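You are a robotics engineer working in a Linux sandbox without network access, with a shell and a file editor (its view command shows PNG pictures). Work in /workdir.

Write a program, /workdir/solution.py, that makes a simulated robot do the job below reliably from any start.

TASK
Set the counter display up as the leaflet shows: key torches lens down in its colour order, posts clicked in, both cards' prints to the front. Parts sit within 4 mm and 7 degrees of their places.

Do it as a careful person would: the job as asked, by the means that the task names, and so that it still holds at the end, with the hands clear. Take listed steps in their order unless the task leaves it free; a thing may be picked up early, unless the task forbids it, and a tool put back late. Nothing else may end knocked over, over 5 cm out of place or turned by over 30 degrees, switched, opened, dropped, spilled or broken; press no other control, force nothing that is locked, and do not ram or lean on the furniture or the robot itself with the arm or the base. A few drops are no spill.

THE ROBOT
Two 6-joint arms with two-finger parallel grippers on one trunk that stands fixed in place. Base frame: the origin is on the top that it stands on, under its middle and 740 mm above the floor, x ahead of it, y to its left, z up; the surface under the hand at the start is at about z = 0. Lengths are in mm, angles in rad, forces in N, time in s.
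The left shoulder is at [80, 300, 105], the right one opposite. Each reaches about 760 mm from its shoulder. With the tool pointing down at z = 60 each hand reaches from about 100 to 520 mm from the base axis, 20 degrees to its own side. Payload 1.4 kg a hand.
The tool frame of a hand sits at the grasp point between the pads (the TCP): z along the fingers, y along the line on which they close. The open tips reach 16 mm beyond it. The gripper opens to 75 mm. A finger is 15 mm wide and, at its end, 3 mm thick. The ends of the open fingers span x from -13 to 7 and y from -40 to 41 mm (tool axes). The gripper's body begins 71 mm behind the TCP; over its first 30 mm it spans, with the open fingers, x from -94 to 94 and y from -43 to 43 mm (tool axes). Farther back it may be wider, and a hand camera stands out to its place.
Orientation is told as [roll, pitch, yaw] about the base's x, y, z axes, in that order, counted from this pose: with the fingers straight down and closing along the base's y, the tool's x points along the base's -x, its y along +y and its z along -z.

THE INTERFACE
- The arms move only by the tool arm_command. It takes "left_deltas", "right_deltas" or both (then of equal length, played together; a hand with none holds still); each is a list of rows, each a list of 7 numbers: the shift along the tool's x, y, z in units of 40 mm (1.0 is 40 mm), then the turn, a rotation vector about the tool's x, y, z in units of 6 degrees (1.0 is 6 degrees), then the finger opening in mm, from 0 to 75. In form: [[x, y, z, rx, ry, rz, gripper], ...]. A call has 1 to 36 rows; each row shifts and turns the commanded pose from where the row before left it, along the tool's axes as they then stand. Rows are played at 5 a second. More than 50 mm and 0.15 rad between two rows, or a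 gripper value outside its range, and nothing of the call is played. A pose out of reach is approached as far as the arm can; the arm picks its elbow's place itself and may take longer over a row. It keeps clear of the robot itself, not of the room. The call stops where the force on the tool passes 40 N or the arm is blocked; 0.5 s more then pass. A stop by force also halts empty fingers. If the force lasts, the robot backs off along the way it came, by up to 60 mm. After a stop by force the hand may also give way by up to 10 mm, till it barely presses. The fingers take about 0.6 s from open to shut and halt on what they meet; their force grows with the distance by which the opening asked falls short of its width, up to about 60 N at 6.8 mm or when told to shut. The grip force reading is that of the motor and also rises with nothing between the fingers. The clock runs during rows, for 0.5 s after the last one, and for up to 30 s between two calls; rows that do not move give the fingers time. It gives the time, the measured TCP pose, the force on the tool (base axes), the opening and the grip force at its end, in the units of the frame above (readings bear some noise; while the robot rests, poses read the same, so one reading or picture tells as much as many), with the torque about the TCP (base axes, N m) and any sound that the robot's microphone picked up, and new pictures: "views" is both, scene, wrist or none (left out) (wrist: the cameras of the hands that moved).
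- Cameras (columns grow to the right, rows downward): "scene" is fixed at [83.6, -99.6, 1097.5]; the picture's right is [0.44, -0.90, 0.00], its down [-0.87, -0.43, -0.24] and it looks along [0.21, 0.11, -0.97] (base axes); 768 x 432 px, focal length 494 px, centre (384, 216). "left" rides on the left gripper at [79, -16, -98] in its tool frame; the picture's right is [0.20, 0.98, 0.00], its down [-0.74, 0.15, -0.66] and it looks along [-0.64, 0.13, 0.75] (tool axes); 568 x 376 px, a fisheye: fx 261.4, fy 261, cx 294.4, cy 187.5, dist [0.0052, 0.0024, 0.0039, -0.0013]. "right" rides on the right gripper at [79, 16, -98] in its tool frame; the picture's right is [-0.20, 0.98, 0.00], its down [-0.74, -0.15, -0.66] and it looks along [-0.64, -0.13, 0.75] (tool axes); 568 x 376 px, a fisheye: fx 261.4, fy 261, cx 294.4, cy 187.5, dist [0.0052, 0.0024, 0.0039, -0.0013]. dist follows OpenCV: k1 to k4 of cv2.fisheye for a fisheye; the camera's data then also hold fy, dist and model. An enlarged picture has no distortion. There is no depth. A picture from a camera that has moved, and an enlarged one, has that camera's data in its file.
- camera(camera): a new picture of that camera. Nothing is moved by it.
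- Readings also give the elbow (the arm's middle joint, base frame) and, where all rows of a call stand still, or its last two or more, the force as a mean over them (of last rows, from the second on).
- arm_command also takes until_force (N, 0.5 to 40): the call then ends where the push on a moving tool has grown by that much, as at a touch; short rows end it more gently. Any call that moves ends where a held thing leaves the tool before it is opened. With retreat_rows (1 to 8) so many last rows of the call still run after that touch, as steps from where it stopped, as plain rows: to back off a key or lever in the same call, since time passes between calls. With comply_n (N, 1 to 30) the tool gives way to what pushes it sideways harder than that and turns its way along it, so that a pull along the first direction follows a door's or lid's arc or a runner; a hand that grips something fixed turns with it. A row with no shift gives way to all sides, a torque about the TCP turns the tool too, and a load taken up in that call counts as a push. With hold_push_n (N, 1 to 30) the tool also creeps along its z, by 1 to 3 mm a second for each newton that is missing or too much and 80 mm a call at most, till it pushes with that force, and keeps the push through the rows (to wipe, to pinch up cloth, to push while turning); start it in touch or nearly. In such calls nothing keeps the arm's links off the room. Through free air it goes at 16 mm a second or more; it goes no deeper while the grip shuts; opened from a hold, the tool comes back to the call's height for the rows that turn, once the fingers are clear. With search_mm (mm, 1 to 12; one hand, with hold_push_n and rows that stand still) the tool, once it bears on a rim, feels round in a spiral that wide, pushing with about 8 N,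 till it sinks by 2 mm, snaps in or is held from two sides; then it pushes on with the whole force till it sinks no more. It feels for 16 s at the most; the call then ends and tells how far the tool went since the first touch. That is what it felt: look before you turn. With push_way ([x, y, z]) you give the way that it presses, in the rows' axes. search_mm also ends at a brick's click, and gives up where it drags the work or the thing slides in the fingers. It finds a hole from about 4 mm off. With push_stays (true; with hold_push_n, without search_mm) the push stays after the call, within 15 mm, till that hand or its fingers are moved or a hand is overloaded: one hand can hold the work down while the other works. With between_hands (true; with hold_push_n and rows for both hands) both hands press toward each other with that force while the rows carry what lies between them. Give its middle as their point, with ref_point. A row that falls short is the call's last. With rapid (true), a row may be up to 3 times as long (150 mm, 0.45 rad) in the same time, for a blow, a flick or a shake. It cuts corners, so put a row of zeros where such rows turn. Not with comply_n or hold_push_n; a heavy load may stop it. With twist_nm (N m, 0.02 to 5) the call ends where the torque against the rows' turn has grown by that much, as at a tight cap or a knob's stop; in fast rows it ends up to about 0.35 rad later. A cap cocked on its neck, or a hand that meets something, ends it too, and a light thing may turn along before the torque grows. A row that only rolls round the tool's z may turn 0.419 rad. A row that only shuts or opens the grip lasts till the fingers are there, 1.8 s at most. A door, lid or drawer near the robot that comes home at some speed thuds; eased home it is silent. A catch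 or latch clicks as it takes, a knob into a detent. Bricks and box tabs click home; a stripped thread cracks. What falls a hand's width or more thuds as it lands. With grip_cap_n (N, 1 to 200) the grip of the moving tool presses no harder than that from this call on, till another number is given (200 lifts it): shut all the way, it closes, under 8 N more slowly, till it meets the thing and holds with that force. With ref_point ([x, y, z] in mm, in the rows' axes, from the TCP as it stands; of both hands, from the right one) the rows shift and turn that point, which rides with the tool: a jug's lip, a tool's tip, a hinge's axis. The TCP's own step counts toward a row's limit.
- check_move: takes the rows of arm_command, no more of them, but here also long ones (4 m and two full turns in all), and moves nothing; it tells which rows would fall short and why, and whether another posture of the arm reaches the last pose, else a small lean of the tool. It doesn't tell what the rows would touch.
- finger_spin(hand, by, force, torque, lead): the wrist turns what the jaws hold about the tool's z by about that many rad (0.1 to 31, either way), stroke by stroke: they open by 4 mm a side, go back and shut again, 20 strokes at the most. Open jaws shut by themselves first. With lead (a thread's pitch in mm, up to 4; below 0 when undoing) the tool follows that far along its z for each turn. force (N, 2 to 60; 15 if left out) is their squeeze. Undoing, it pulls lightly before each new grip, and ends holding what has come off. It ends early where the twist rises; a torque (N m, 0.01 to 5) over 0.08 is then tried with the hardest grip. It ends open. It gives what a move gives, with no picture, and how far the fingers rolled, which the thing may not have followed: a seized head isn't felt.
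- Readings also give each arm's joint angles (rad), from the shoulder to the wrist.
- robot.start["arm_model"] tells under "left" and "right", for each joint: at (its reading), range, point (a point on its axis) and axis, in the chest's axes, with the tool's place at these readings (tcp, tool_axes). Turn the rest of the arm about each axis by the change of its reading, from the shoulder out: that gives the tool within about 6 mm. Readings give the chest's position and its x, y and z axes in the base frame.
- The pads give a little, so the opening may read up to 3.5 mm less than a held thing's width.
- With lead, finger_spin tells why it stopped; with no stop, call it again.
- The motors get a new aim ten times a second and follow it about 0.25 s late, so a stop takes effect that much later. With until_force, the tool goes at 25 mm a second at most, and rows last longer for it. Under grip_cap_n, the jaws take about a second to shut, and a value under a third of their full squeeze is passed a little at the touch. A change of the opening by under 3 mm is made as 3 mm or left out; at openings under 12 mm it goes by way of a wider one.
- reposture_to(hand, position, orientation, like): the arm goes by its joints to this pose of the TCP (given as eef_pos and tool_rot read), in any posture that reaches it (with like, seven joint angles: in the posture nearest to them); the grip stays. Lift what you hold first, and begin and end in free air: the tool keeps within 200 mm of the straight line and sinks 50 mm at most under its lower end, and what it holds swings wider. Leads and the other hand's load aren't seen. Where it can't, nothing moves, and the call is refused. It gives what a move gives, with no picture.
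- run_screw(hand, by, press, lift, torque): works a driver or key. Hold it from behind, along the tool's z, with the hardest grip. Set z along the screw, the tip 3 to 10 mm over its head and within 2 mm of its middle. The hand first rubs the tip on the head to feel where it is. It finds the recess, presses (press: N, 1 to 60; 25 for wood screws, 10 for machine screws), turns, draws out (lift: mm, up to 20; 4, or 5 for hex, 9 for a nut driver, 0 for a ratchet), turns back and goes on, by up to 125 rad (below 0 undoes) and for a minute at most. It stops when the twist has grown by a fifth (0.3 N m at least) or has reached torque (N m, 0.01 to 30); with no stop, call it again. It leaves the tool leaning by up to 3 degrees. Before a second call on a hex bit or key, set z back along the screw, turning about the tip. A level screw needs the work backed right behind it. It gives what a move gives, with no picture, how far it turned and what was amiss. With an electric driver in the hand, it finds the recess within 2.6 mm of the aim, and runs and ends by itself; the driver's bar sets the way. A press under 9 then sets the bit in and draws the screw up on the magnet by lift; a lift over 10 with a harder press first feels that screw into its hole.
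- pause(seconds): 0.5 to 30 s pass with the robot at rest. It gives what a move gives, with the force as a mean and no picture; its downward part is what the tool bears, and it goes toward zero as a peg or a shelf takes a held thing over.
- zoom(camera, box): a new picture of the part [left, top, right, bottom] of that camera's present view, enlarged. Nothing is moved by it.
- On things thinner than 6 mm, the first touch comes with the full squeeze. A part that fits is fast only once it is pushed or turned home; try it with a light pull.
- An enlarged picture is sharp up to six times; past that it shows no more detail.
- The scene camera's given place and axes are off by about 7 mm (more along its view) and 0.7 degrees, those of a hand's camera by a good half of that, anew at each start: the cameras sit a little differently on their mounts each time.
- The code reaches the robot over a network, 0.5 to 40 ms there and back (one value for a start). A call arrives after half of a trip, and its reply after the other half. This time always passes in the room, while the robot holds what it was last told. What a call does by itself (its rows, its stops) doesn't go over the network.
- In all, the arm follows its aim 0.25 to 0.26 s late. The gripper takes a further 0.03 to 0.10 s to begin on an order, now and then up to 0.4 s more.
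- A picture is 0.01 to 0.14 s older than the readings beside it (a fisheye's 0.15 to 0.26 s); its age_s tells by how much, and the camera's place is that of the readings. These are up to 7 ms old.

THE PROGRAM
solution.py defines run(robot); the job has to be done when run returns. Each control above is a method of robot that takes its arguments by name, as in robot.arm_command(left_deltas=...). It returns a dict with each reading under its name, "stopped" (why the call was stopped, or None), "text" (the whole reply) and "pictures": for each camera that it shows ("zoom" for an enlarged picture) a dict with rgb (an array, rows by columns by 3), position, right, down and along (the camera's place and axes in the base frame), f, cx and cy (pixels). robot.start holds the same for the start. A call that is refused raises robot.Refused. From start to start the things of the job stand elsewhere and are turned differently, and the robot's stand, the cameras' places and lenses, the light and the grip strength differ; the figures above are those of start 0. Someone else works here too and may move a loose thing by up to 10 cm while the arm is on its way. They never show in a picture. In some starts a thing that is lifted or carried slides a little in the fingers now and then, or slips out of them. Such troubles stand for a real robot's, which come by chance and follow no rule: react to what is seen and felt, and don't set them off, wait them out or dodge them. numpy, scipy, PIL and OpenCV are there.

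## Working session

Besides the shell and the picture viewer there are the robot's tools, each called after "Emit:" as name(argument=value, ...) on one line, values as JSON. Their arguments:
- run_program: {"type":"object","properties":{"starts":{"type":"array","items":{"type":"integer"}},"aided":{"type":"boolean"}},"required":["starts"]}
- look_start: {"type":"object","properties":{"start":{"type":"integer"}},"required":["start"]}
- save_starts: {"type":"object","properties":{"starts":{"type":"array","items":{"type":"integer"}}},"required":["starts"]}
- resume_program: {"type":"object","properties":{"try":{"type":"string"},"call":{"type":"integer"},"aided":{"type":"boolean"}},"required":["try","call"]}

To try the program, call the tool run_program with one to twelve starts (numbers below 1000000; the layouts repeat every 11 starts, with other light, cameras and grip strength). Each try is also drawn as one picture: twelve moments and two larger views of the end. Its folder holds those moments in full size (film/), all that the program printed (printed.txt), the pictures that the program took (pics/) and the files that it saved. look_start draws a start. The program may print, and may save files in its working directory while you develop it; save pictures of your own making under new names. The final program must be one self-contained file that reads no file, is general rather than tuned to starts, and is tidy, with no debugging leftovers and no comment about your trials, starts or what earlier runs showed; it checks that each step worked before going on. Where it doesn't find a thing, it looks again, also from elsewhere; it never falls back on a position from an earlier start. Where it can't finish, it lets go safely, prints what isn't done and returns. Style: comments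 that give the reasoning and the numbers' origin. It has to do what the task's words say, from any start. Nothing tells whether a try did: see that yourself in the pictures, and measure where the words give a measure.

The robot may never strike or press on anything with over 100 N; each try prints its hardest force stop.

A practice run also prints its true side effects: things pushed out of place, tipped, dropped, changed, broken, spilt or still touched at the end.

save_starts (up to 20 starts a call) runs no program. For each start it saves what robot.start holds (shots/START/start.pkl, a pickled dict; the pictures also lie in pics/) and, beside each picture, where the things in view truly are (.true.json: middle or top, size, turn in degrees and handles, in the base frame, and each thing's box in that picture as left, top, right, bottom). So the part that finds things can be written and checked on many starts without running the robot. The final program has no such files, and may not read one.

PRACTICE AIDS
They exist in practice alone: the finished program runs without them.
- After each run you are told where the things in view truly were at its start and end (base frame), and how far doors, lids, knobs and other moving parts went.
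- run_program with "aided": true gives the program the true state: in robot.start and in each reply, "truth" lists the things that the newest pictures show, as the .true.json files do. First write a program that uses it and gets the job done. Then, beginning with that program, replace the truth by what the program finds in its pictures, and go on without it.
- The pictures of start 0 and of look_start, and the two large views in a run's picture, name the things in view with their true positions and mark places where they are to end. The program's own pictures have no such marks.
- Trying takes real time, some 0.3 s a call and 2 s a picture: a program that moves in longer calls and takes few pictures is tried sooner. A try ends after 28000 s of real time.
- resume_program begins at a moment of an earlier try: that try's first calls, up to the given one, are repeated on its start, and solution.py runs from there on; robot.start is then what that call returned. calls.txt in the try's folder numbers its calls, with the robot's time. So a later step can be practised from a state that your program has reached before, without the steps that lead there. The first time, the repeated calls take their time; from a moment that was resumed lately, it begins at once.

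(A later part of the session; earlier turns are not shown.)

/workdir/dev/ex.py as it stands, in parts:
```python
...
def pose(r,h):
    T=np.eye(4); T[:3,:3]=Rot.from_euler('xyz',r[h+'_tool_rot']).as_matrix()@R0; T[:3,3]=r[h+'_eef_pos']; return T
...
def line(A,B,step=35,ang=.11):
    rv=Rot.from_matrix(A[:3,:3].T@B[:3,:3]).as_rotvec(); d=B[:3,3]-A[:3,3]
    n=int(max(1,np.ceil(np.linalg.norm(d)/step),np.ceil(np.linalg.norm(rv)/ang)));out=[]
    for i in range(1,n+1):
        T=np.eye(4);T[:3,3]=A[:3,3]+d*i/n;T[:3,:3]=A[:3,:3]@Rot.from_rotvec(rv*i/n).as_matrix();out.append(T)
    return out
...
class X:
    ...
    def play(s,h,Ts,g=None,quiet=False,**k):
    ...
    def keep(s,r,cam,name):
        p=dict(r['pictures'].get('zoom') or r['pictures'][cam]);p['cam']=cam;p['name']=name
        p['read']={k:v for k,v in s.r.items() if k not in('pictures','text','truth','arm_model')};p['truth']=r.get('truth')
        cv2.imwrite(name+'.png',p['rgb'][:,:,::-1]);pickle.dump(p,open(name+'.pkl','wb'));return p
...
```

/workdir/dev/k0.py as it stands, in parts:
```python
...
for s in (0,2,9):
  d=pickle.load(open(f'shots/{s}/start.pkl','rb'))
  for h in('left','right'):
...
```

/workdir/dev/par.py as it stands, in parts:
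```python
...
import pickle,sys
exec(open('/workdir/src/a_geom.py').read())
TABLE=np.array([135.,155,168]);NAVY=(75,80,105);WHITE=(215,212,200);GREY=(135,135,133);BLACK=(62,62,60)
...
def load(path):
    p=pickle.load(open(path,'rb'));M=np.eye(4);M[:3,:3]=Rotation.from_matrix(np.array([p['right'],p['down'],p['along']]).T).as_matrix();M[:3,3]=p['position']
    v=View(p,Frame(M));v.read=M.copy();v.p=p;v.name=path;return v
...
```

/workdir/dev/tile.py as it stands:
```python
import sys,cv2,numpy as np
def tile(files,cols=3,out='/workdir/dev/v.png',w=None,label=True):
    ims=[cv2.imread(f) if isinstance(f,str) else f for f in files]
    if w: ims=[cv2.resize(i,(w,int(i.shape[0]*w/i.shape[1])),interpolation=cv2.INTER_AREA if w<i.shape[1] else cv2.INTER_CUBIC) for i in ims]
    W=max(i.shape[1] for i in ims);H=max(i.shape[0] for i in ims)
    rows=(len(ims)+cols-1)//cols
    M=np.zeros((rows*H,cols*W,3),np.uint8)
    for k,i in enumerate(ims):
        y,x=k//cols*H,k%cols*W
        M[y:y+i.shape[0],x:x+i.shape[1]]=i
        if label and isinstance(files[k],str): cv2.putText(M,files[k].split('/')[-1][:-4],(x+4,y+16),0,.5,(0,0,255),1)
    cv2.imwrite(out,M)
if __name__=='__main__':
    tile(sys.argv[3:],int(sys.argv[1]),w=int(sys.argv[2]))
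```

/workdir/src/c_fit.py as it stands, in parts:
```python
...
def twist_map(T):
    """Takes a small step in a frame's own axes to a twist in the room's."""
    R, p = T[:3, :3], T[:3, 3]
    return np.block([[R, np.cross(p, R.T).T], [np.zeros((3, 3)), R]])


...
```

```bash
cd /workdir; cut -c1-420 runs/008_start0/log.txt
```

```text
 1.1 None pos [328.3, -298.4, 167.4] err [-1.7  1.6 -2.6] [0.  0.6 0. ] F [-1.3, -0.6, 0.0] w 75.0 0.2
 2.9 None pos [338.3, -130.0, 170.7] err [-1.7 -0.   0.7] [-0.1   0.28 -0.13] F [-1.9, -1.3, -2.4] w 75.0 0.0
 3.8 None pos [340.4, -128.0, 108.4] err [ 0.4  2.  -1.6] [ 0.08  0.18 -0.09] F [2.7, 2.1, 2.1] w 75.0 0.1
dict_keys(['stopped', 'text', '2.89 times; it has an f, cx and cy of its own', 'pictures']) 2.89 times; it has an f, cx and cy of its own {'position': array([ 241.1, -169.5,  173.6]), 'right': array([-0.34,  0.94,  0.07]), 'down': array([0.48, 0.11, 0.87]), 'along': array([ 0.8 ,  0.33, -0.49]), 'f': 755.3, 'cx': 298.9, 'cy': 275.1, 'age_s': 0.206}
time: 3.8
left_eef_pos: [396.4, 295.5, 118.7]
left_tool_rot: [-0.009, 0.025, 0.0]
left_contact_force: [0.9, 0.4, -0.5]
left_wrist_torque: [0.02, 0.0, 0.0]
left_gripper_width: 75.0
left_finger_force: 0.0
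left_joint angles: [0.009, 0.449, 0.0, 1.302, 1.414, 1.562, 0.007]
left_elbow: [194.0, 299.2, 342.9]
right_eef_pos: [340.4, -128.0, 108.4]
right_tool_rot: [0.003, -0.347, 0.543]
right_contact_force: [2.7, 2.1, 2.1]
right_wrist_torque: [-0.01, 0.06, -0.05]
right_gripper_width: 75.0
right_finger_force: 0.1
right_joint angles: [0.55, 0.065, 0.0, 1.822, 0.908, 1.571, 0.005]
right_elbow: [91.9, -280.9, 368.1]
right joints allow a turn about the tool's z of: [2.094, -2.094]
chest position: [-0.0, -0.1, 104.9]
chest axes: [[1.0, 0.0, 0.0], [0.0, 1.0, 0.0], [0.0, 0.0, 1.0]]
hold 4.6 cmd [0. 0. 0. 0. 0. 0.] read [ 3.88  7.97 -2.61 -2.3   1.12 -5.21] err [ 3.88  7.97 -2.61 -2.3   1.12 -5.21]
hold 6.1 cmd [0. 0. 0. 0. 0. 0.] read [ 3.88  7.99 -2.24 -2.7   1.12 -5.21] err [ 3.88  7.99 -2.24 -2.7   1.12 -5.21]
hold 10.6 cmd [0. 0. 0. 0. 0. 0.] read [ 3.61  7.83 -1.66 -3.11  1.22 -4.95] err [ 3.61  7.83 -1.66 -3.11  1.22 -4.95]
stair 11.3 cmd [2. 2. 2. 6. 6. 8.] read [ 4.65  8.24  1.67  2.14  4.24 -2.18] err [  2.65   6.24  -0.33  -3.86  -1.76 -10.18]
stair 12.1 cmd [ 4.  4.  4. 12. 12. 16.] read [2.27 6.95 2.74 4.43 7.31 9.52] err [-1.73  2.95 -1.26 -7.57 -4.69 -6.48]
stair 12.8 cmd [ 6.  6.  6. 18. 18. 24.] read [ 5.53  6.95  7.53 13.82 16.62 16.91] err [-0.47  0.95  1.53 -4.18 -1.38 -7.09]
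stair 13.5 cmd [ 8.  8.  8. 24. 24. 32.] read [ 6.61  6.52  8.5  15.54 21.63 29.19] err [-1.39 -1.48  0.5  -8.46 -2.37 -2.81]
stair 14.3 cmd [10. 10. 10. 30. 30. 40.] read [ 9.25  9.57 12.27 26.07 27.91 38.3 ] err [-0.75 -0.43  2.27 -3.93 -2.09 -1.7 ]
stair 15.1 cmd [12. 12. 12. 36. 36. 48.] read [12.82  9.27 12.35 28.41 29.84 41.59] err [ 0.82 -2.73  0.35 -7.59 -6.16 -6.41]
stair 15.9 cmd [14. 14. 14. 42. 42. 56.] read [12.08 10.31 12.94 37.57 39.62 55.87] err [-1.92 -3.69 -1.06 -4.43 -2.38 -0.13]
stair 16.6 cmd [16. 16. 16. 48. 48. 64.] read [11.54 13.91 12.62 47.66 44.57 58.54] err [-4.46 -2.09 -3.38 -0.34 -3.43 -5.46]
stair 17.4 cmd [18. 18. 18. 54. 54. 72.] read [16.84 12.13 16.84 50.5  46.06 65.09] err [-1.16 -5.87 -1.16 -3.5  -7.94 -6.91]
stair 18.1 cmd [20. 20. 20. 60. 60. 80.] read [16.19 15.27 18.52 53.68 55.35 75.54] err [-3.81 -4.73 -1.48 -6.32 -4.65 -4.46]
stair 18.8 cmd [18. 18. 18. 54. 54. 72.] read [17.76 16.46 19.11 52.48 50.62 73.06] err [-0.24 -1.54  1.11 -1.52 -3.38  1.06]
stair 19.5 cmd [16. 16. 16. 48. 48. 64.] read [11.64 16.68 18.8  49.67 53.82 69.26] err [-4.36  0.68  2.8   1.67  5.82  5.26]
stair 20.3 cmd [14. 14. 14. 42. 42. 56.] read [11.09 13.43 17.92 43.3  48.59 65.73] err [-2.91 -0.57  3.92  1.3   6.59  9.73]
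stair 21.1 cmd [12. 12. 12. 36. 36. 48.] read [14.87 15.   13.02 41.8  41.06 52.38] err [2.87 3.   1.02 5.8  5.06 4.38]
stair 21.8 cmd [10. 10. 10. 30. 30. 40.] read [12.2  11.94 15.59 33.1  38.16 50.96] err [ 2.2   1.94  5.59  3.1   8.16 10.96]
stair 22.5 cmd [ 8.  8.  8. 24. 24. 32.] read [ 6.89 10.66 13.51 23.89 31.31 39.6 ] err [-1.11  2.66  5.51 -0.11  7.31  7.6 ]
stair 23.3 cmd [ 6.  6.  6. 18. 18. 24.] read [ 6.89  8.18 13.43 19.08 26.25 29.02] err [0.89 2.18 7.43 1.08 8.25 5.02]
stair 24.0 cmd [ 4.  4.  4. 12. 12. 16.] read [ 8.26  7.69  5.14 15.46 15.02 18.11] err [4.26 3.69 1.14 3.46 3.02 2.11]
stair 24.7 cmd [2. 2. 2. 6. 6. 8.] read [ 8.38  6.    3.93 11.15  2.92  5.64] err [ 6.38  4.    1.93  5.15 -3.08 -2.36]
stair 25.5 cmd [ 0.  0.  0.  0.  0. -0.] read [ 1.82  2.91 -0.32  2.49  6.19  3.32] err [ 1.82  2.91 -0.32  2.49  6.19  3.32]
stair 26.3 cmd [-2. -2. -2. -6. -6. -8.] read [ 0.52  3.75 -1.21 -2.47 -3.09 -2.98] err [2.52 5.75 0.79 3.53 2.91 5.02]
stair 27.0 cmd [ -4.  -4.  -4. -12. -12. -16.] read [ -3.19   1.46   0.33 -10.7   -4.72 -12.61] err [0.81 5.46 4.33 1.3  7.28 3.39]
stair 27.7 cmd [ -6.  -6.  -6. -18. -18. -24.] read [ -2.55   0.46  -5.78 -12.34 -16.01 -23.44] err [3.45 6.46 0.22 5.66 1.99 0.56]
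stair 28.4 cmd [ -8.  -8.  -8. -24. -24. -32.] read [ -7.26   2.05  -7.39 -19.29 -16.1  -28.3 ] err [ 0.74 10.05  0.61  4.71  7.9   3.7 ]
stair 29.2 cmd [-10. -10. -10. -30. -30. -40.] read [ -7.12  -0.84  -8.2  -28.19 -26.91 -36.62] err [2.88 9.16 1.8  1.81 3.09 3.38]
stair 29.9 cmd [-12. -12. -12. -36. -36. -48.] read [-11.82  -5.31 -11.37 -32.52 -26.4  -41.32] err [0.18 6.69 0.63 3.48 9.6  6.68]
stair 30.6 cmd [-10. -10. -10. -30. -30. -40.] read [ -9.41  -6.53 -11.67 -30.85 -29.34 -43.55] err [ 0.59  3.47 -1.67 -0.85  0.66 -3.55]
stair 31.4 cmd [ -8.  -8.  -8. -24. -24. -32.] read [ -8.88  -7.14 -10.26 -27.86 -25.68 -37.65] err [-0.88  0.86 -2.26 -3.86 -1.68 -5.65]
stair 32.1 cmd [ -6.  -6.  -6. -18. -18. -24.] read [ -4.17  -5.98  -4.54 -23.8  -25.28 -32.91] err [ 1.83  0.02  1.46 -5.8  -7.28 -8.91]
stair 32.8 cmd [ -4.  -4.  -4. -12. -12. -16.] read [ -5.7   -5.81  -3.83 -15.09 -14.65 -19.51] err [-1.7  -1.81  0.17 -3.09 -2.65 -3.51]
stair 33.5 cmd [-2. -2. -2. -6. -6. -8.] read [ -3.12  -1.12  -3.66 -11.13  -4.4   -8.91] err [-1.12  0.88 -1.66 -5.13  1.6  -0.91]
stair 34.3 cmd [ 0.  0.  0.  0. -0. -0.] read [ 0.23  1.4  -3.62 -1.71 -4.   -2.71] err [ 0.23  1.4  -3.62 -1.71 -4.   -2.71]
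stair 35.0 cmd [2. 2. 2. 6. 6. 8.] read [-1.74  4.64 -0.55  6.01  6.36  6.68] err [-3.74  2.64 -2.55  0.01  0.36 -1.32]
stair 35.7 cmd [ 4.  4.  4. 12. 12. 16.] read [ 4.93  3.36  2.59  8.12  3.07 14.56] err [ 0.93 -0.64 -1.41 -3.88 -8.93 -1.44]
stair 36.4 cmd [ 6.  6.  6. 18. 18. 24.] read [ 5.62  6.71  5.38 16.21 14.17 21.57] err [-0.38  0.71 -0.62 -1.79 -3.83 -2.43]
stair 37.2 cmd [ 8.  8.  8. 24. 24. 32.] read [ 6.3   5.42 10.34 15.86 23.7  29.5 ] err [-1.7  -2.58  2.34 -8.14 -0.3  -2.5 ]
stair 37.9 cmd [10. 10. 10. 30. 30. 40.] read [11.68  7.4  10.79 24.46 22.77 34.01] err [ 1.68 -2.6   0.79 -5.54 -7.23 -5.99]
stair 38.6 cmd [12. 12. 12. 36. 36. 48.] read [11.6   8.52 14.04 30.75 34.65 44.72] err [-0.4  -3.48  2.04 -5.25 -1.35 -3.28]
hold 41.1 cmd [12. 12. 12. 36. 36. 48.] read [11.33  8.36 14.61 30.35 34.73 44.98] err [-0.67 -3.64  2.61 -5.65 -1.27 -3.02]
hold 47.7 cmd [12. 12. 12. 36. 36. 48.] read [11.65 10.37 12.24 32.7  34.55 44.7 ] err [-0.35 -1.63  0.24 -3.3  -1.45 -3.3 ]
big 48.4 cmd [ 32.  32.  -8.  96.  96. 128.] read [ 35.41  32.03  -9.26  94.43  90.07 120.83] err [ 3.41  0.03 -1.26 -1.57 -5.93 -7.17]
  hold 49.5 cmd [ 32.  32.  -8.  96.  96. 128.] read [ 36.02  31.88  -9.16  94.18  87.94 120.21] err [ 4.02 -0.12 -1.16 -1.82 -8.06 -7.79]
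big 50.2 cmd [12. 12. 12. 36. 36. 48.] read [17.39 16.92 11.92 38.74 37.47 49.92] err [ 5.39  4.92 -0.08  2.74  1.47  1.92]
  hold 51.4 cmd [12. 12. 12. 36. 36. 48.] read [17.64 16.66 11.82 39.23 39.68 50.64] err [ 5.64  4.66 -0.18  3.23  3.68  2.64]
big 52.1 cmd [ 32.  32.  -8.  96.  96. 128.] read [ 31.65  21.18   7.94  84.16  90.73 121.46] err [ -0.35 -10.82  15.94 -11.84  -5.27  -6.54]
  hold 53.2 cmd [ 32.  32.  -8.  96.  96. 128.] read [ 31.67  21.81   7.18  85.64  91.53 125.37] err [ -0.33 -10.19  15.18 -10.36  -4.47  -2.63]
big 54.0 cmd [12. 12. 12. 36. 36. 48.] read [14.87 15.49 16.56 32.9  42.17 55.18] err [ 2.87  3.49  4.56 -3.1   6.17  7.18]
  hold 55.1 cmd [12. 12. 12. 36. 36. 48.] read [14.42 15.17 16.93 32.98 44.29 55.62] err [ 2.42  3.17  4.93 -3.02  8.29  7.62]
big 55.8 cmd [22. 22.  2. 66. 66. 88.] read [21.45 13.34 18.66 51.24 61.75 82.93] err [ -0.55  -8.66  16.66 -14.76  -4.25  -5.07]
  hold 56.9 cmd [22. 22.  2. 66. 66. 88.] read [20.78 14.21 18.04 52.03 61.84 83.61] err [ -1.22  -7.79  16.04 -13.97  -4.16  -4.39]
big 57.6 cmd [ 32.  32.  -8.  96.  96. 128.] read [ 25.26  28.02  -0.28  88.84  97.15 128.79] err [-6.74 -3.98  7.72 -7.16  1.15  0.79]
  hold 58.8 cmd [ 32.  32.  -8.  96.  96. 128.] read [ 27.31  28.31   0.15  89.11  97.01 128.77] err [-4.69 -3.69  8.15 -6.89  1.01  0.77]
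big 59.5 cmd [22. 22.  2. 66. 66. 88.] read [22.51 22.84  7.12 62.86 73.83 93.77] err [ 0.51  0.84  5.12 -3.14  7.83  5.77]
  hold 60.6 cmd [22. 22.  2. 66. 66. 88.] read [23.41 22.73  7.63 62.54 74.11 94.85] err [ 1.41  0.73  5.63 -3.46  8.11  6.85]
big 61.4 cmd [12. 12. 12. 36. 36. 48.] read [16.02 18.3  12.85 36.55 40.29 49.32] err [4.02 6.3  0.85 0.55 4.29 1.32]
  hold 62.5 cmd [12. 12. 12. 36. 36. 48.] read [15.86 19.1  11.91 37.83 42.56 50.46] err [ 3.86  7.1  -0.09  1.83  6.56  2.46]
big 63.2 cmd [ 2.  2. 22.  6.  6.  8.] read [ 8.29  5.93 22.67  4.53  8.13  9.56] err [ 6.29  3.93  0.67 -1.47  2.13  1.56]
  hold 64.3 cmd [ 2.  2. 22.  6.  6.  8.] read [ 9.1   7.55 21.07  6.48  5.86  8.8 ] err [ 7.1   5.55 -0.93  0.48 -0.14  0.8 ]
big 65.1 cmd [12. 12. 12. 36. 36. 48.] read [13.6   8.37 21.32 27.41 31.33 40.94] err [ 1.6  -3.63  9.32 -8.59 -4.67 -7.06]
  hold 66.2 cmd [12. 12. 12. 36. 36. 48.] read [11.1   8.71 20.15 28.31 32.05 43.34] err [-0.9  -3.29  8.15 -7.69 -3.95 -4.66]
big 66.9 cmd [18. 18.  6. 54. 54. 72.] read [15.69 12.99 14.13 46.68 50.76 66.1 ] err [-2.31 -5.01  8.13 -7.32 -3.24 -5.9 ]
  hold 68.0 cmd [18. 18.  6. 54. 54. 72.] read [16.18 14.19 12.71 47.74 48.56 65.64] err [-1.82 -3.81  6.71 -6.26 -5.44 -6.36]
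big 69.0 cmd [24. 24.  0. 72. 72. 96.] read [22.94 22.57  3.97 67.78 68.56 93.38] err [-1.06 -1.43  3.97 -4.22 -3.44 -2.62]
  hold 70.1 cmd [24. 24.  0. 72. 72. 96.] read [24.1  22.58  3.56 68.24 68.77 94.19] err [ 0.1  -1.42  3.56 -3.76 -3.23 -1.81]
big 70.8 cmd [18. 18.  6. 54. 54. 72.] read [21.04 19.4  10.94 48.6  61.32 76.48] err [ 3.04  1.4   4.94 -5.4   7.32  4.48]
  hold 72.0 cmd [18. 18.  6. 54. 54. 72.] read [20.69 19.69 11.06 48.37 63.41 76.83] err [ 2.69  1.69  5.06 -5.63  9.41  4.83]
big 72.7 cmd [12. 12. 12. 36. 36. 48.] read [14.8  17.89  9.77 40.21 44.07 48.58] err [ 2.8   5.89 -2.23  4.21  8.07  0.58]
  hold 73.8 cmd [12. 12. 12. 36. 36. 48.] read [16.04 17.49 10.57 39.66 41.73 47.39] err [ 4.04  5.49 -1.43  3.66  5.73 -0.61]
big 74.6 cmd [ 6.  6. 18. 18. 18. 24.] read [10.78  9.07 19.03 17.42 21.95 25.36] err [ 4.78  3.07  1.03 -0.58  3.95  1.36]
  hold 75.8 cmd [ 6.  6. 18. 18. 18. 24.] read [11.18 10.08 19.29 18.13 20.37 26.9 ] err [5.18 4.08 1.29 0.13 2.37 2.9 ]
big 76.5 cmd [12. 12. 12. 36. 36. 48.] read [12.96  9.32 20.6  28.34 34.04 43.49] err [ 0.96 -2.68  8.6  -7.66 -1.96 -4.51]
  hold 77.6 cmd [12. 12. 12. 36. 36. 48.] read [12.51  9.41 20.11 28.76 34.17 43.92] err [ 0.51 -2.59  8.11 -7.24 -1.83 -4.08]
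big 78.3 cmd [18. 18.  6. 54. 54. 72.] read [19.06 18.03  7.87 51.5  45.14 64.83] err [ 1.06  0.03  1.87 -2.5  -8.86 -7.17]
  hold 79.5 cmd [18. 18.  6. 54. 54. 72.] read [18.62 18.19  8.1  51.13 45.25 65.26] err [ 0.62  0.19  2.1  -2.87 -8.75 -6.74]
{'stopped': None, 'text': 'every row is in reach', 'every row is in reach': ''}
{'stopped': None, 'text': 'every row is in reach', 'every row is in reach': ''}
{'stopped': None, 'text': 'every row is in reach', 'every row is in reach': ''}
```

```bash
cd /workdir; python3 - <<'E'
import pickle,sys
sys.path.insert(0,'dev')
from ex import *
for s in range(11):
    d=pickle.load(open(f'shots/{s}/start.pkl','rb'))
    p=d['pictures']['scene']
    M=np.eye(4);c=d['pictures']['right'];M[:3,:3]=np.array([c['right'],c['down'],c['along']]).T;M[:3,3]=c['position']
    C=np.linalg.inv(pose(d,'right'))@M
    q=np.array(d['right_joint angles'])
    print(s,d['chest position'],d['arm_model']['right']['joints'][0]['point'] if 'joints' in d['arm_model']['right'] else '',p['position'],round(p['f']),C[:3,3],d['left_eef_pos'],d['right_eef_pos'])
print(d['arm_model']['right']);print(list(d.keys()));print({k:v for k,v in c.items() if k!='rgb'}); print(repr(c['right'].tolist()))
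E
python3 dev/tile.py 3 600 $(for i in 0 1 2 3 4 5 6 7 8 9 10; do ls shots/$i/pics/*scene.png; done)
```

```text
0 [-0.0, -0.1, 104.9]  [  83.6  -99.6 1097.5] 494 [ 77.8   16.43 -97.6 ] [396.4, 295.8, 118.7] [307.3, -296.8, 125.2]
1 [-0.1, 0.1, 105.0]  [  15.3 -357.2 1043.2] 408 [ 79.38  15.59 -98.13] [396.6, 296.6, 118.8] [398.4, -296.3, 118.9]
2 [0.1, -0.1, 105.1]  [-479.6  509.6 1025.6] 594 [ 77.46  15.61 -97.69] [399.2, 296.8, 111.7] [188.5, -629.5, 117.5]
3 [0.2, 0.1, 104.9]  [-114.9  345.5  871. ] 594 [ 79.3   15.44 -97.59] [397.3, 298.6, 117.5] [398.6, -296.8, 117.5]
4 [-0.0, -0.1, 104.9]  [  -6.4  403.  1085.7] 426 [ 79.31  15.73 -97.87] [398.7, 296.0, 123.5] [308.0, -297.2, 124.9]
5 [0.0, 0.1, 105.1]  [-152.9  260.2 1017.5] 525 [ 79.36  15.81 -97.64] [397.7, 296.6, 112.2] [188.3, -629.7, 115.7]
6 [0.0, 0.1, 104.9]  [-421.6  686.2  922.4] 594 [ 79.55  15.1  -97.79] [399.7, 296.3, 111.9] [200.1, -624.8, 117.2]
7 [0.2, -0.0, 105.2]  [-149.   428.9  866.7] 537 [ 77.83  17.25 -97.67] [397.2, 296.3, 112.4] [398.4, -302.9, 119.5]
8 [0.1, -0.0, 104.8]  [-262.7 1309.4 1110.7] 594 [ 77.68  17.16 -97.5 ] [398.0, 296.5, 103.7] [400.1, -294.3, 120.1]
9 [-0.1, -0.0, 105.1]  [-279.5 -267.6  851.7] 539 [ 78.78  15.49 -98.06] [187.6, 630.8, 106.6] [399.6, -296.5, 116.6]
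10 [-0.1, 0.0, 105.1]  [ -55.3  -17.2 1152.1] 488 [ 79.3   16.54 -97.64] [397.2, 296.4, 112.5] [399.0, -296.8, 118.8]
{'at': [0.00576, 0.46234, 0.0, 1.28334, 1.42332, 1.56486, 0.00698], 'range': [[-2.58309, 3.01942], [-1.53589, 2.05949], [0.0, 0.0], [0.03491, 3.05433], [-1.53589, 1.53589], [0.03491, 3.10669], [-2.05949, 2.05949]], 'point': [[60.0, -300.0, -40.9], [80.0, -299.9, 0.0], [80.0, -299.9, 0.0], [197.8, -299.2, 236.3], [449.4, -297.8, 252.8], [486.9, -297.6, 177.7], [446.5, -297.6, 143.5]], 'axis': [[0.0, 0.0, 1.0], [-0.0057, 1.0, 0.0], [0.0, 0.0, 0.0], [-0.0057, 1.0, 0.0], [-0.0057, 1.0, 0.0], [-0.9996, -0.0057, 0.0273], [-0.0273, 0.0059, -0.9996]], 'slides': [False, False, False, False, False, False, False], 'tcp': [398.9, -296.8, 13.8], 'tool_axes': [[-0.9996, 0.0013, 0.0273], [0.0015, 1.0, 0.0058], [-0.0273, 0.0059, -0.9996]]}
['stopped', 'text', 'time', 'left_eef_pos', 'left_tool_rot', 'left_contact_force', 'left_wrist_torque', 'left_gripper_width', 'left_finger_force', 'left_joint angles', 'left_elbow', 'right_eef_pos', 'right_tool_rot', 'right_contact_force', 'right_wrist_torque', 'right_gripper_width', 'right_finger_force', 'right_joint angles', 'right_elbow', 'chest position', 'chest axes', 'pictures', 'arm_model']
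{'position': array([ 322.5, -280.6,  218.7]), 'right': array([ 0.21,  0.98, -0.  ]), 'down': array([ 0.76, -0.16,  0.64]), 'along': array([ 0.62, -0.13, -0.77]), 'f': 261.4, 'cx': 294.4, 'cy': 187.5, 'fy': 261.0, 'dist': array([ 0.01,  0.  ,  0.  , -0.  ]), 'model': 'fisheye', 'age_s': 0.242}
[0.2051, 0.9787, -0.0002]
```

View /workdir/dev/v.png

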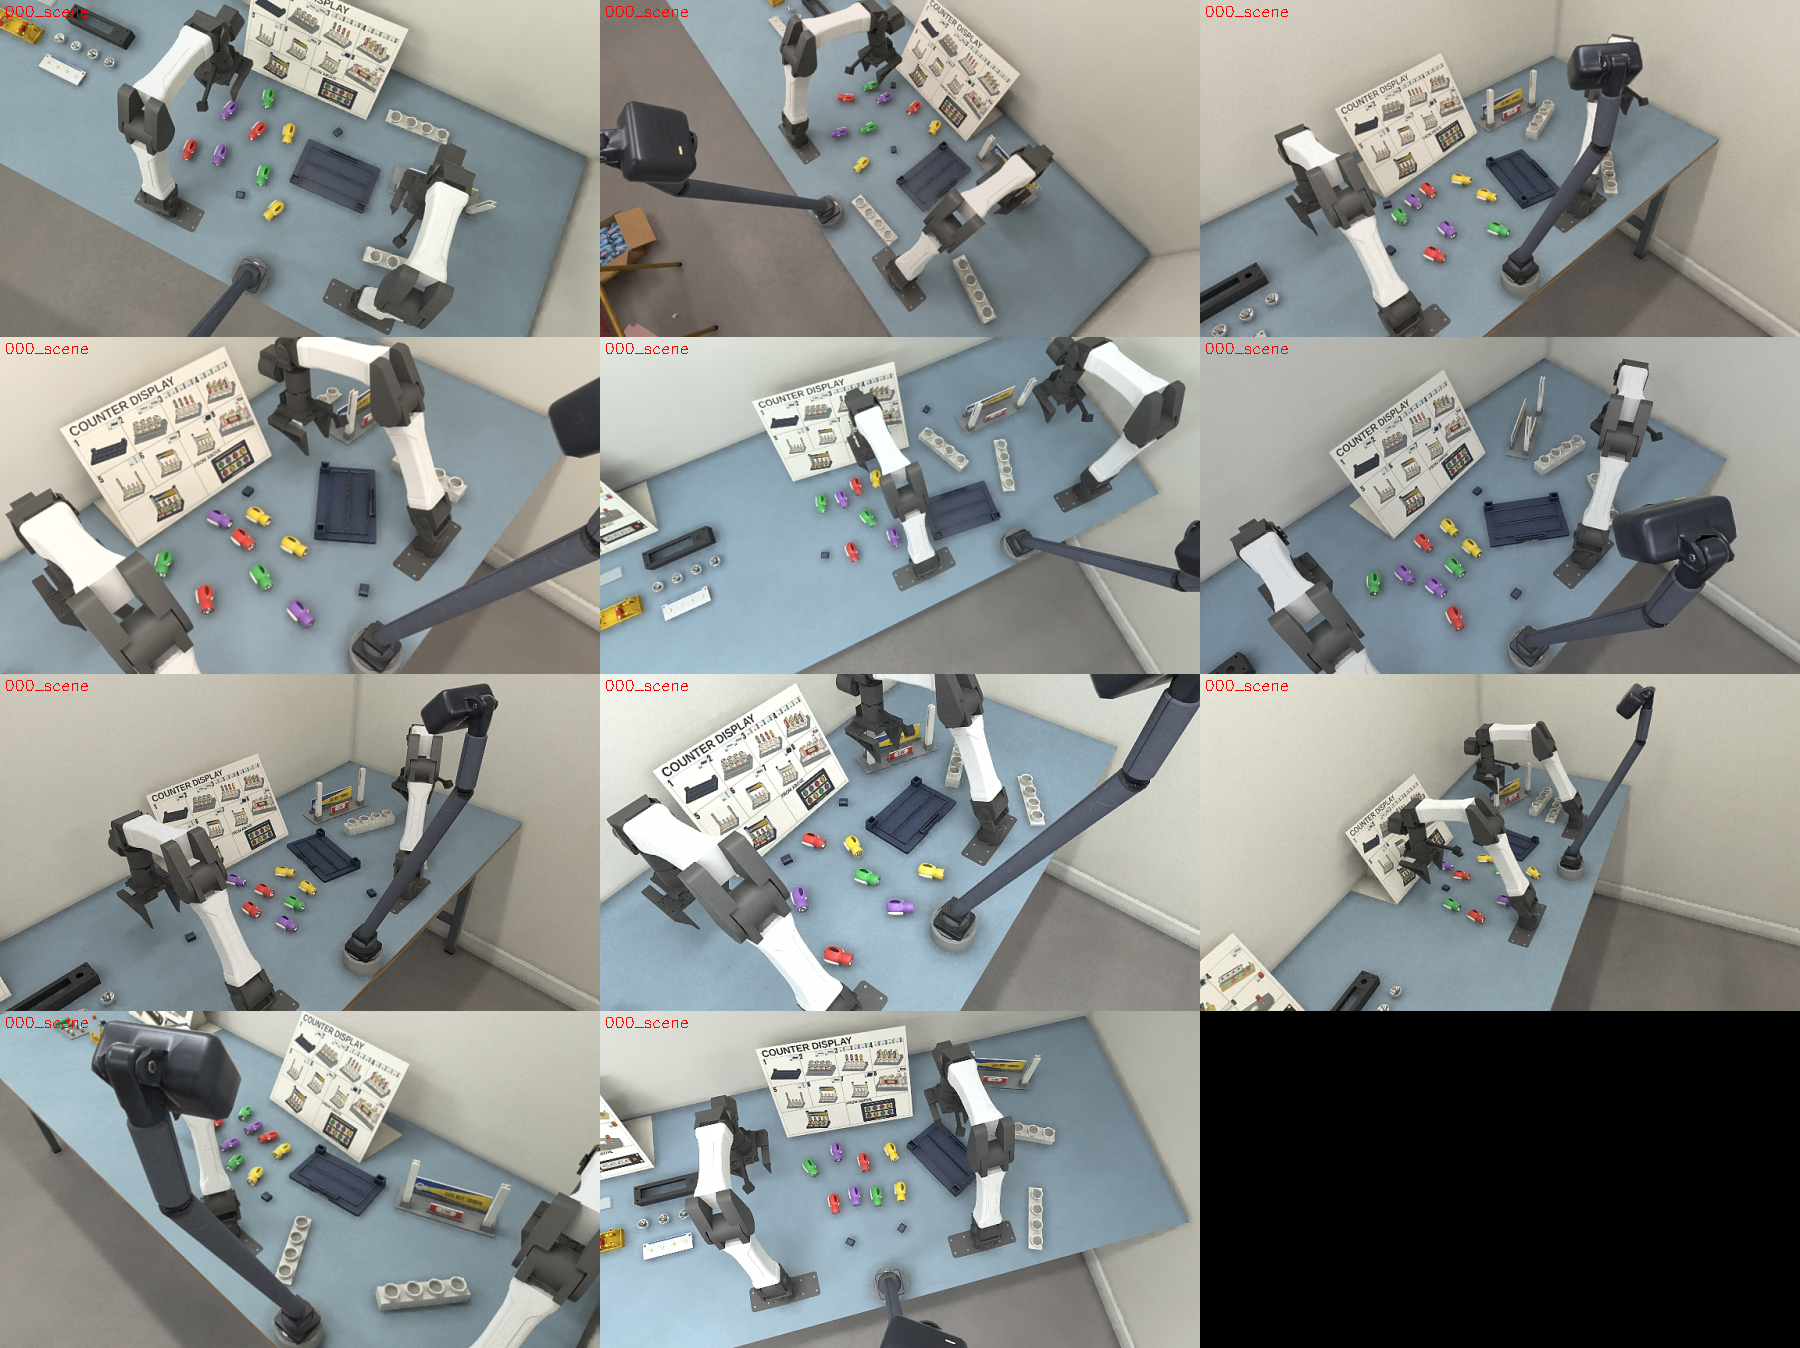

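```bash
cd /workdir; mkdir -p old; cp -r src old/src1; sed -i "s#/workdir/src/#/workdir/old/src1/#g" dev/par.py; rm src/*; 
cat > src/a_geom.py <<'E'
import itertools

import cv2
import numpy as np
from scipy import ndimage
from scipy.linalg import block_diag
from scipy.sparse.csgraph import dijkstra
from scipy.spatial import ConvexHull
from scipy.spatial.transform import Rotation

# ----------------------------------------------------------------------------
# Poses (4 x 4 matrices; mm and rad) and solids
# ----------------------------------------------------------------------------
DEG = np.pi / 180
X, Y, Z = np.eye(3)
inv = np.linalg.inv
norm = np.linalg.norm


class Trouble(Exception):
    """A step did not work out; the message tells what was seen or felt."""


def shift(x=0.0, y=0.0, z=0.0):
    T = np.eye(4)
    T[:3, 3] = x, y, z
    return T


def turn(x=0.0, y=0.0, z=0.0):
    """Rotation by the vector (x, y, z)."""
    T = np.eye(4)
    T[:3, :3] = cv2.Rodrigues(np.array([x, y, z], float))[0]
    return T


def spin(axis, angle):
    """Rotations about axis 0, 1 or 2, for an array of angles."""
    T = np.zeros(np.shape(angle) + (4, 4))
    i, j = (axis + 1) % 3, (axis + 2) % 3
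    T[..., axis, axis] = T[..., 3, 3] = 1
    T[..., i, i] = T[..., j, j] = np.cos(angle)
    T[..., j, i] = np.sin(angle)
    T[..., i, j] = -T[..., j, i]
    return T


def moved(T, by):
    """The poses T, shifted in the room's axes."""
    T = T + np.zeros(np.shape(by)[:-1] + (1, 1))
    T[..., :3, 3] += by
    return T


def on_table(x, y, yaw):
    return shift(x, y) @ turn(z=yaw)


def from_vector(d):
    T = turn(*d[3:])
    T[:3, 3] = d[:3]
    return T


def to_vector(T):
    return np.r_[T[:3, 3], Rotation.from_matrix(T[:3, :3]).as_rotvec()]


def from_axes(y, z, at):
    """The poses with these y and z axes and origins."""
    y, z, at = np.broadcast_arrays(y, z, at)
    T = np.zeros(y.shape[:-1] + (4, 4))
    T[..., :3, :] = np.stack([np.cross(y, z), y, z, at], -1)
    T[..., 3, 3] = 1
    return T


def between(A, B, t):
    """The pose a part t of the way from A to B, on a straight line."""
    return A @ from_vector(t * to_vector(inv(A) @ B))


def apart(A, B):
    """Distance and angle between two poses."""
    d = to_vector(inv(A) @ B)
    return norm(d[:3]), norm(d[3:])


def apply(T, points):
    points = np.asarray(points, float)
    return points @ np.swapaxes(T[..., :3, :3], -1, -2) + (T[..., :3, 3] if points.ndim == 1 else T[..., None, :3, 3])


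def unit(v):
    return v / np.maximum(norm(v, axis=-1, keepdims=True), 1e-12)


def twist_map(T):
    """Takes a small step in a frame's own axes to a twist in the room's."""
    R, (x, y, z) = T[:3, :3], T[:3, 3]
    M = np.zeros((6, 6))
    M[:3, :3] = M[3:, 3:] = R
    M[:3, 3:] = np.array([[0, -z, y], [z, 0, -x], [-y, x, 0]]) @ R
    return M


def box(xs, ys, zs):
    return np.array(list(itertools.product(xs, ys, zs)), float)


class Piece:
    """A convex solid of one colour: its planes, and its edges with their two faces."""

    def __init__(self, corners, colour):
        self.corners, self.colour = np.array(corners, float), colour
        hull = ConvexHull(self.corners)
        eq = hull.equations
        self.planes = eq[np.unique(eq.round(4) + 0.0, axis=0, return_index=True)[1]]
        a, k = np.nonzero((hull.neighbors > np.arange(len(eq))[:, None])
                          & ((eq[:, None, :3] * eq[hull.neighbors, :3]).sum(2) < 0.99999))
        self.edges = np.c_[hull.simplices[a, (k + 1) % 3], hull.simplices[a, (k + 2) % 3]]
        self.faces = np.stack([eq[a], eq[hull.neighbors[a, k]]], 1)


class Shape:
    """What a camera sees of a thing: a union of convex pieces. A smooth one shows only its outline."""

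    def __init__(self, pieces, smooth=False):
        self.pieces, self.smooth = pieces, smooth
        self.corners = np.vstack([p.corners for p in pieces])
        self.first = np.cumsum([0] + [len(p.corners) for p in pieces])[:-1]
        self.edges = np.vstack([p.edges + k for p, k in zip(pieces, self.first)])
        self.faces = np.vstack([p.faces for p in pieces])
        self.box = box(*zip(self.corners.min(0), self.corners.max(0)))
        self.centre = self.box.mean(0)


def block(xs, ys, zs, radius=0.0):
    """What a hand may bump into: a box with rounded upright edges, as (pose, half sizes and radius)."""
    spans = np.array([xs, ys, zs], float)
    return shift(*spans.mean(1)), np.r_[np.abs(spans[:, 1] - spans[:, 0]) / 2, radius]


def placed(T, blocks):
    return [(T @ pose, size) for pose, size in blocks]


class Obstacles:
    """Distances from balls to a set of blocks and to the table."""

    def __init__(self, blocks, floor=0.0):
        self.to_block = inv(np.array([b[0] for b in blocks])).astype(np.float32)
        self.size = np.array([b[1] for b in blocks], np.float32)
        self.floor = floor

    def distances(self, points, which=slice(None)):
        T, size = self.to_block[which], self.size[which].T[:, :, None]
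        local = np.abs(T[:, :3, :3] @ points.T.astype(np.float32) + T[:, :3, 3:])
        x, y = local[:, 0] - size[0] + size[3], local[:, 1] - size[1] + size[3]
        side = np.hypot(np.maximum(x, 0), np.maximum(y, 0)) + np.minimum(np.maximum(x, y), 0) - size[3]
        end = local[:, 2] - size[2]
        return np.hypot(np.maximum(side, 0), np.maximum(end, 0)) + np.minimum(np.maximum(side, end), 0)

    def clearance(self, centres, radii, far=40.0):
        """For each set of balls (sets x balls x 3): the least gap, up to far."""
        gap = np.minimum((centres[..., 2] - radii).min(1) - self.floor, far)
        middle = centres.mean(1)
        extent = (norm(centres - middle[:, None], axis=2) + radii).max(1)
        near = self.distances(middle) - extent < far
        for k in np.flatnonzero(near.any(1)):
            d = self.distances(centres[near[k]].reshape(-1, 3), slice(k, k + 1)).reshape(-1, centres.shape[1])
            gap[near[k]] = np.minimum(gap[near[k]], (d - radii).min(1))
        return gap
E
cat > src/b_belief.py <<'E'
# ----------------------------------------------------------------------------
# What is believed: one Kalman filter over all poses and calibrations
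# ----------------------------------------------------------------------------
class Belief:
    """The errors of all poses, with their joint covariance.

    The hands lie some degrees from where they are read, and the parts' lead-ins are under 2 mm wide. In one
    filter every look at a part also calibrates the arm that looks, and a held part and its seat that show in
    the same picture are known to each other much better than either is known in the room."""

    def __init__(self):
        self.x, self.P = np.zeros(0), np.zeros((0, 0))

    def add(self, sigma):
        first = len(self.x)
        self.x = np.r_[self.x, np.zeros(len(sigma))]
        self.P = block_diag(self.P, np.diag(np.square(sigma)))
        return slice(first, len(self.x))

    def fade(self, part, keep, covariance):
        """Keeps a share of what is known of some errors; the rest is drawn anew with that covariance."""
        self.x[part] *= keep
        self.P[part] *= keep
        self.P[:, part] *= keep
        self.P[part, part] += (1 - keep ** 2) * covariance


def spread(xy, z, lean, yaw):
    """Standard deviations of a pose, from mm and degrees."""
    return np.array([xy, xy, z, lean * DEG, lean * DEG, yaw * DEG])


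class Frame:
    """An uncertain pose that may ride on a parent's."""

    def __init__(self, belief, home, sigma, parent=None):
        self.belief, self.home, self.parent = belief, home, parent
        self.part = belief.add(sigma)

    @property
    def local(self):
        return self.home @ from_vector(self.belief.x[self.part])

    @property
    def pose(self):
        return self.local if self.parent is None else self.parent.pose @ self.local

    def twists(self):
        """How the pose moves with each of the belief's errors (6 x errors, in the room's axes)."""
        A = np.zeros((6, len(self.belief.x))) if self.parent is None else self.parent.twists()
        A[:, self.part] = twist_map(self.pose)
        return A

    def rides_on(self, other):
        return self is other or (self.parent is not None and self.parent.rides_on(other))


class Thing(Frame):
    """A loose part of some kind. Its slack is how far it may have gone unseen from where it is believed."""

    def __init__(self, belief, kind):
        super().__init__(belief, np.eye(4), np.ones(6))
        self.kind, self.shape, self.name = kind, kind.shape, kind.name
        self.found, self.slack = False, np.eye(6)

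    @property
    def centre(self):
        return apply(self.pose, self.shape.centre)

    def covariance(self, sigma, axes=np.eye(4)):
        """Deviations about the thing's middle, along the given axes, as a covariance of its errors."""
        about = moved(axes, self.centre - axes[:3, 3])
        B = twist_map(inv(self.pose) @ about) * sigma
        return B @ B.T

    def put(self, pose, sigma, slack, parent=None):
        """Forgets where the thing was. The deviations count in the parent's axes."""
        axes = np.eye(4) if parent is None else parent.pose
        self.parent, self.home, self.found = parent, inv(axes) @ pose, True
        self.belief.fade(self.part, 0.0, np.zeros((6, 6)))
        self.belief.P[self.part, self.part] = self.covariance(sigma, axes)
        self.slack = self.covariance(slack, axes)

    def loosen(self, share=1.0):
        self.belief.P[self.part, self.part] += share ** 2 * self.slack

    def blocks(self):
        return placed(self.pose, self.kind.blocks)
E
cat > src/c_arm.py <<'E'
# ----------------------------------------------------------------------------
# The arm and the hand as a model
# ----------------------------------------------------------------------------
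# From robot.start["arm_model"]: each joint's offset from the one before, its axis and its zero.
JOINTS = [((0, 0, 0), 2, 0), ((20, 0, 105), 1, 0), ((0, 0, 264), 1, -np.pi / 2),
          ((245, 0, 60), 1, -np.pi / 2), ((0, 0, -74), 0, 0), ((0, 0, 0), 2, 0)]
POINTING_DOWN = np.diag([-1.0, 1, -1, 1])
FLANGE = shift(-44, 0, -166.3) @ POINTING_DOWN
# The joints' ranges, narrowed where the arm would swing behind the robot, fold up or stretch out straight.
LOWEST = np.array([-1.9, -1.2, 0.65, -1.535, -1.535, -2.059])
HIGHEST = np.array([1.9, 2.059, 2.95, 1.535, 1.535, 2.059])

# A finger, measured in the hand cameras' pictures. At each z of the tool: its back and front x, and its inner
# and outer face, counted from half the opening.
FINGER = np.array([[15.7, -4.8, 6.6, 0.0, 2.5], [-11.5, -27.5, 7.0, 0.4, 7.0], [-35.0, -47.6, 7.2, 1.8, 16.2],
                   [-52.2, -72.6, 7.0, 3.6, 24.6], [-60.7, -82.0, 7.0, 3.7, 24.7]])
TIP = FINGER[0, 0]
PALM = ((-94, 5), (-45, 45), (-100, -62))
# Balls (x, y, z, radius) round the links, in the frames of joints 2 to 4; sizes from the scene pictures.
LINK_BALLS = {1: [(0, 0, z, 45) for z in (60, 110, 160, 210)] + [(0, 0, 264, 55)],
              2: [(45, 0, 45, 50)] + [(x, 0, 60, 40) for x in (100, 150, 200)],
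              3: [(0, 0, 0, 48), (40, 0, -35, 38), (45, 0, -74, 38), (0, 0, -74, 38)]}


def joint_frames(q):
    """The frames of the six joints and of the tool over the arm's foot, for an array of postures."""
    frames, T = [], np.eye(4)
    for i, (offset, axis, zero) in enumerate(JOINTS):
        T = T @ shift(*offset) @ spin(axis, q[..., i] + zero)
        frames.append(T)
    return frames + [T @ FLANGE]


def joint_angles(T):
    """The postures, elbow up, that put the tool at the poses T over the arm's foot; NaN out of reach."""
    wrist = T @ inv(FLANGE)
    x, y, z = np.moveaxis(wrist[..., :3, 3], -1, 0)
    q1 = np.arctan2(y, x)
    M = spin(2, -q1) @ wrist
    pitch = np.arctan2(M[..., 0, 2], M[..., 2, 2])
    r, h = np.hypot(x, y) + 74 * np.sin(pitch) - 20, z + 74 * np.cos(pitch) - 105
    upper, fore, d = 264, np.hypot(245, 60), np.hypot(r, h)
    with np.errstate(invalid="ignore"):
        q2 = np.arctan2(r, h) - np.arccos((upper ** 2 + d ** 2 - fore ** 2) / (2 * upper * d))
        q3 = np.pi - np.arccos((upper ** 2 + fore ** 2 - d ** 2) / (2 * upper * fore)) + np.arctan2(60, 245)
    return np.stack([q1, q2, q3, pitch - q2 - q3 + np.pi, np.arcsin(np.clip(-M[..., 1, 2], -1, 1)),
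                     np.arctan2(M[..., 1, 0], M[..., 1, 1])], -1)


def leeway(q):
    """How far each posture is from the nearest end of a joint's range; negative out of reach."""
    return np.nan_to_num(np.minimum(q - LOWEST, HIGHEST - q).min(-1), nan=-1.0)


def finger_points(levels, pitch):
    """Points on both faces of the finger that lies toward +y, with the jaws shut."""
    points = []
    for z in levels:
        back, front, inner, outer = (np.interp(-z, -FINGER[:, 0], FINGER[:, k]) for k in range(1, 5))
        points.append(box(np.linspace(back, front, 2 + int((front - back) / pitch)), (inner, outer), [z]))
    return np.vstack(points)


class Arm(Frame):
    """The true pose of a hand's tool, as it follows from the joints' readings and the belief."""

    FINE = finger_points((TIP, 12, 8, 3, -3, -11.5, -20, -28, -35, -44, -52.2, -60.7), 8)
    COARSE = finger_points((TIP, 2, -11.5, -35, -52.2), 30)
    # Found by watching one part from many postures: the gears' play, and how the joints yield per metre of
    # level lever to the hand's weight. Whatever else the model lacks also goes into the play.
    PLAY = np.array([0.1, 0.05, 0.06, 0.15, 0.2, 0.4]) * DEG
    SAG = np.array([0, 0.011, 0.014, 0.075, 0.11, 0])

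    def __init__(self, belief, side, foot):
        super().__init__(belief, foot, spread(8, 3, 0.8, 0.3))
        self.side = side
        self.zeros = belief.add(np.array([1, 1, 1, 3, 3, 3]) * DEG)
        self.sag = belief.add(0.6 * self.SAG + 1e-4)
        self.play = belief.add(self.PLAY)
        self.q, self.levers, self.opening = np.zeros(6), np.zeros(6), 75.0
        self.camera = self.held = None
        self.known = (None, None)

    def read(self, reading):
        """Takes the tool's pose as the motors tell it."""
        q = joint_angles(inv(self.home) @ reading)
        travel = np.abs(q - self.q).max()
        self.belief.fade(self.play, np.exp(-travel / 0.4 - min(travel / 0.05, 1) * 0.15), np.diag(self.PLAY ** 2))
        self.q, self.levers = q, self.levers_at(q)

    @staticmethod
    def levers_at(q):
        frames = joint_frames(q)
        weight = apply(frames[6], (-44, 0, -100))
        return np.stack([np.cross(T[..., :3, joint[1]], T[..., :3, 3] - weight)[..., 2]
                         for T, joint in zip(frames, JOINTS)], -1) / 1000

    def errors(self, levers):
        x = self.belief.x
        return x[self.zeros] + x[self.play] + (self.SAG + x[self.sag]) * levers

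    def frames_at(self, q):
        foot = self.local
        return [foot @ T for T in joint_frames(q + self.errors(self.levers_at(q)))]

    def frames(self):
        q = self.q + self.errors(self.levers)
        key = q.tobytes() + self.belief.x[self.part].tobytes()
        if key != self.known[0]:
            self.known = (key, self.local @ np.array(joint_frames(q)))
        return self.known[1]

    @property
    def pose(self):
        return self.frames()[6]

    def twists(self):
        A = np.zeros((6, len(self.belief.x)))
        A[:, self.part] = twist_map(self.local)
        joints = np.array([twist_map(T)[:, 3 + joint[1]] for T, joint in zip(self.frames(), JOINTS)]).T
        A[:, self.zeros] = A[:, self.play] = joints
        A[:, self.sag] = joints * self.levers
        return A

    def posture(self, poses):
        """The readings at which the tool truly has these poses."""
        q = joint_angles(inv(self.local) @ poses)
        return q - self.errors(self.levers_at(q))

    def reading(self, q):
        return self.home @ joint_frames(q)[6]

    def hand_balls(self, opening, finger):
        """Balls round the fingers, palm, wrist, camera and its stalk, in the tool's frame."""
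        finger = finger + [0, opening / 2, 0]
        eye = apply(self.camera.local, (0, 0, -10))
        balls = [(*p, 0) for p in np.vstack([finger, finger * [1, -1, 1], box((-94, -60, -28, 5), (-45, 0, 45), [-62])])]
        balls += [(*p, 20) for p in box((-76, -44, -13), (-27, 0, 27), [-83])] + [(-44, 0, -125, 36), (*eye, 21)]
        balls += [(*(eye * t + np.array([-15, 0, -120]) * (1 - t)), 13) for t in (0.25, 0.5, 0.75)]
        return np.array(balls, float)

    def clearance(self, q, obstacles, opening, load=None, fine=False):
        """The least gap to the obstacles for each posture; load holds points of a held thing."""
        frames = self.frames_at(q)
        hand = self.hand_balls(opening, self.FINE if fine else self.COARSE)
        if load is not None:
            hand = np.vstack([hand, np.c_[load, np.zeros(len(load))]])
        links = np.concatenate([apply(frames[k], np.array(balls)[:, :3]) for k, balls in LINK_BALLS.items()], 1)
        radii = np.array([ball[3] for balls in LINK_BALLS.values() for ball in balls])
        return np.minimum(obstacles.clearance(apply(frames[6], hand[:, :3]), hand[:, 3]),
                          obstacles.clearance(links, radii))

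    def hand_blocks(self, opening):
        """The hand as an obstacle, in the tool's frame. A finger's wedge is a stack of thin blocks."""
        blocks = [block(*PALM), block((-78, -10), (-34, 34), (-166, -100), 34)]
        levels = (TIP, 9, 2, -5, -12, -20, -28, -36, -48, -62)
        for end, root in zip(levels, levels[1:]):
            points = finger_points((end, root), 100) + [0, opening / 2, 0]
            xs, ys, zs = np.array([points.min(0), points.max(0)]).T
            blocks += [block(xs, side * ys, zs) for side in (1, -1)]
        eye = self.camera.local
        return blocks + placed(eye, [block((-14, 14), (-14, 14), (-26, 3))]) + [
            block((-15, eye[0, 3]), sorted((eye[1, 3] * 1.5, -eye[1, 3] / 2)), (-128, -102))]

    def blocks(self, q=None, opening=None):
        """The whole arm as an obstacle."""
        frames = self.frames() if q is None else self.frames_at(q)
        blocks = placed(frames[6], self.hand_blocks(self.opening if opening is None else opening))
        for k, balls in LINK_BALLS.items():
            blocks += placed(frames[k], [block((x - r, x + r), (y - r, y + r), (z - 0.8 * r, z + 0.8 * r), r)
                                         for x, y, z, r in balls])
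        return blocks
E
python3 dev/tile.py 3 600 runs/005_start0/g1s.png runs/005_start0/g2s.png runs/005_start0/g1.png runs/005_start0/g2.png runs/005_start0/g3.png runs/005_start0/g4.png
```

```text
(no output)
```

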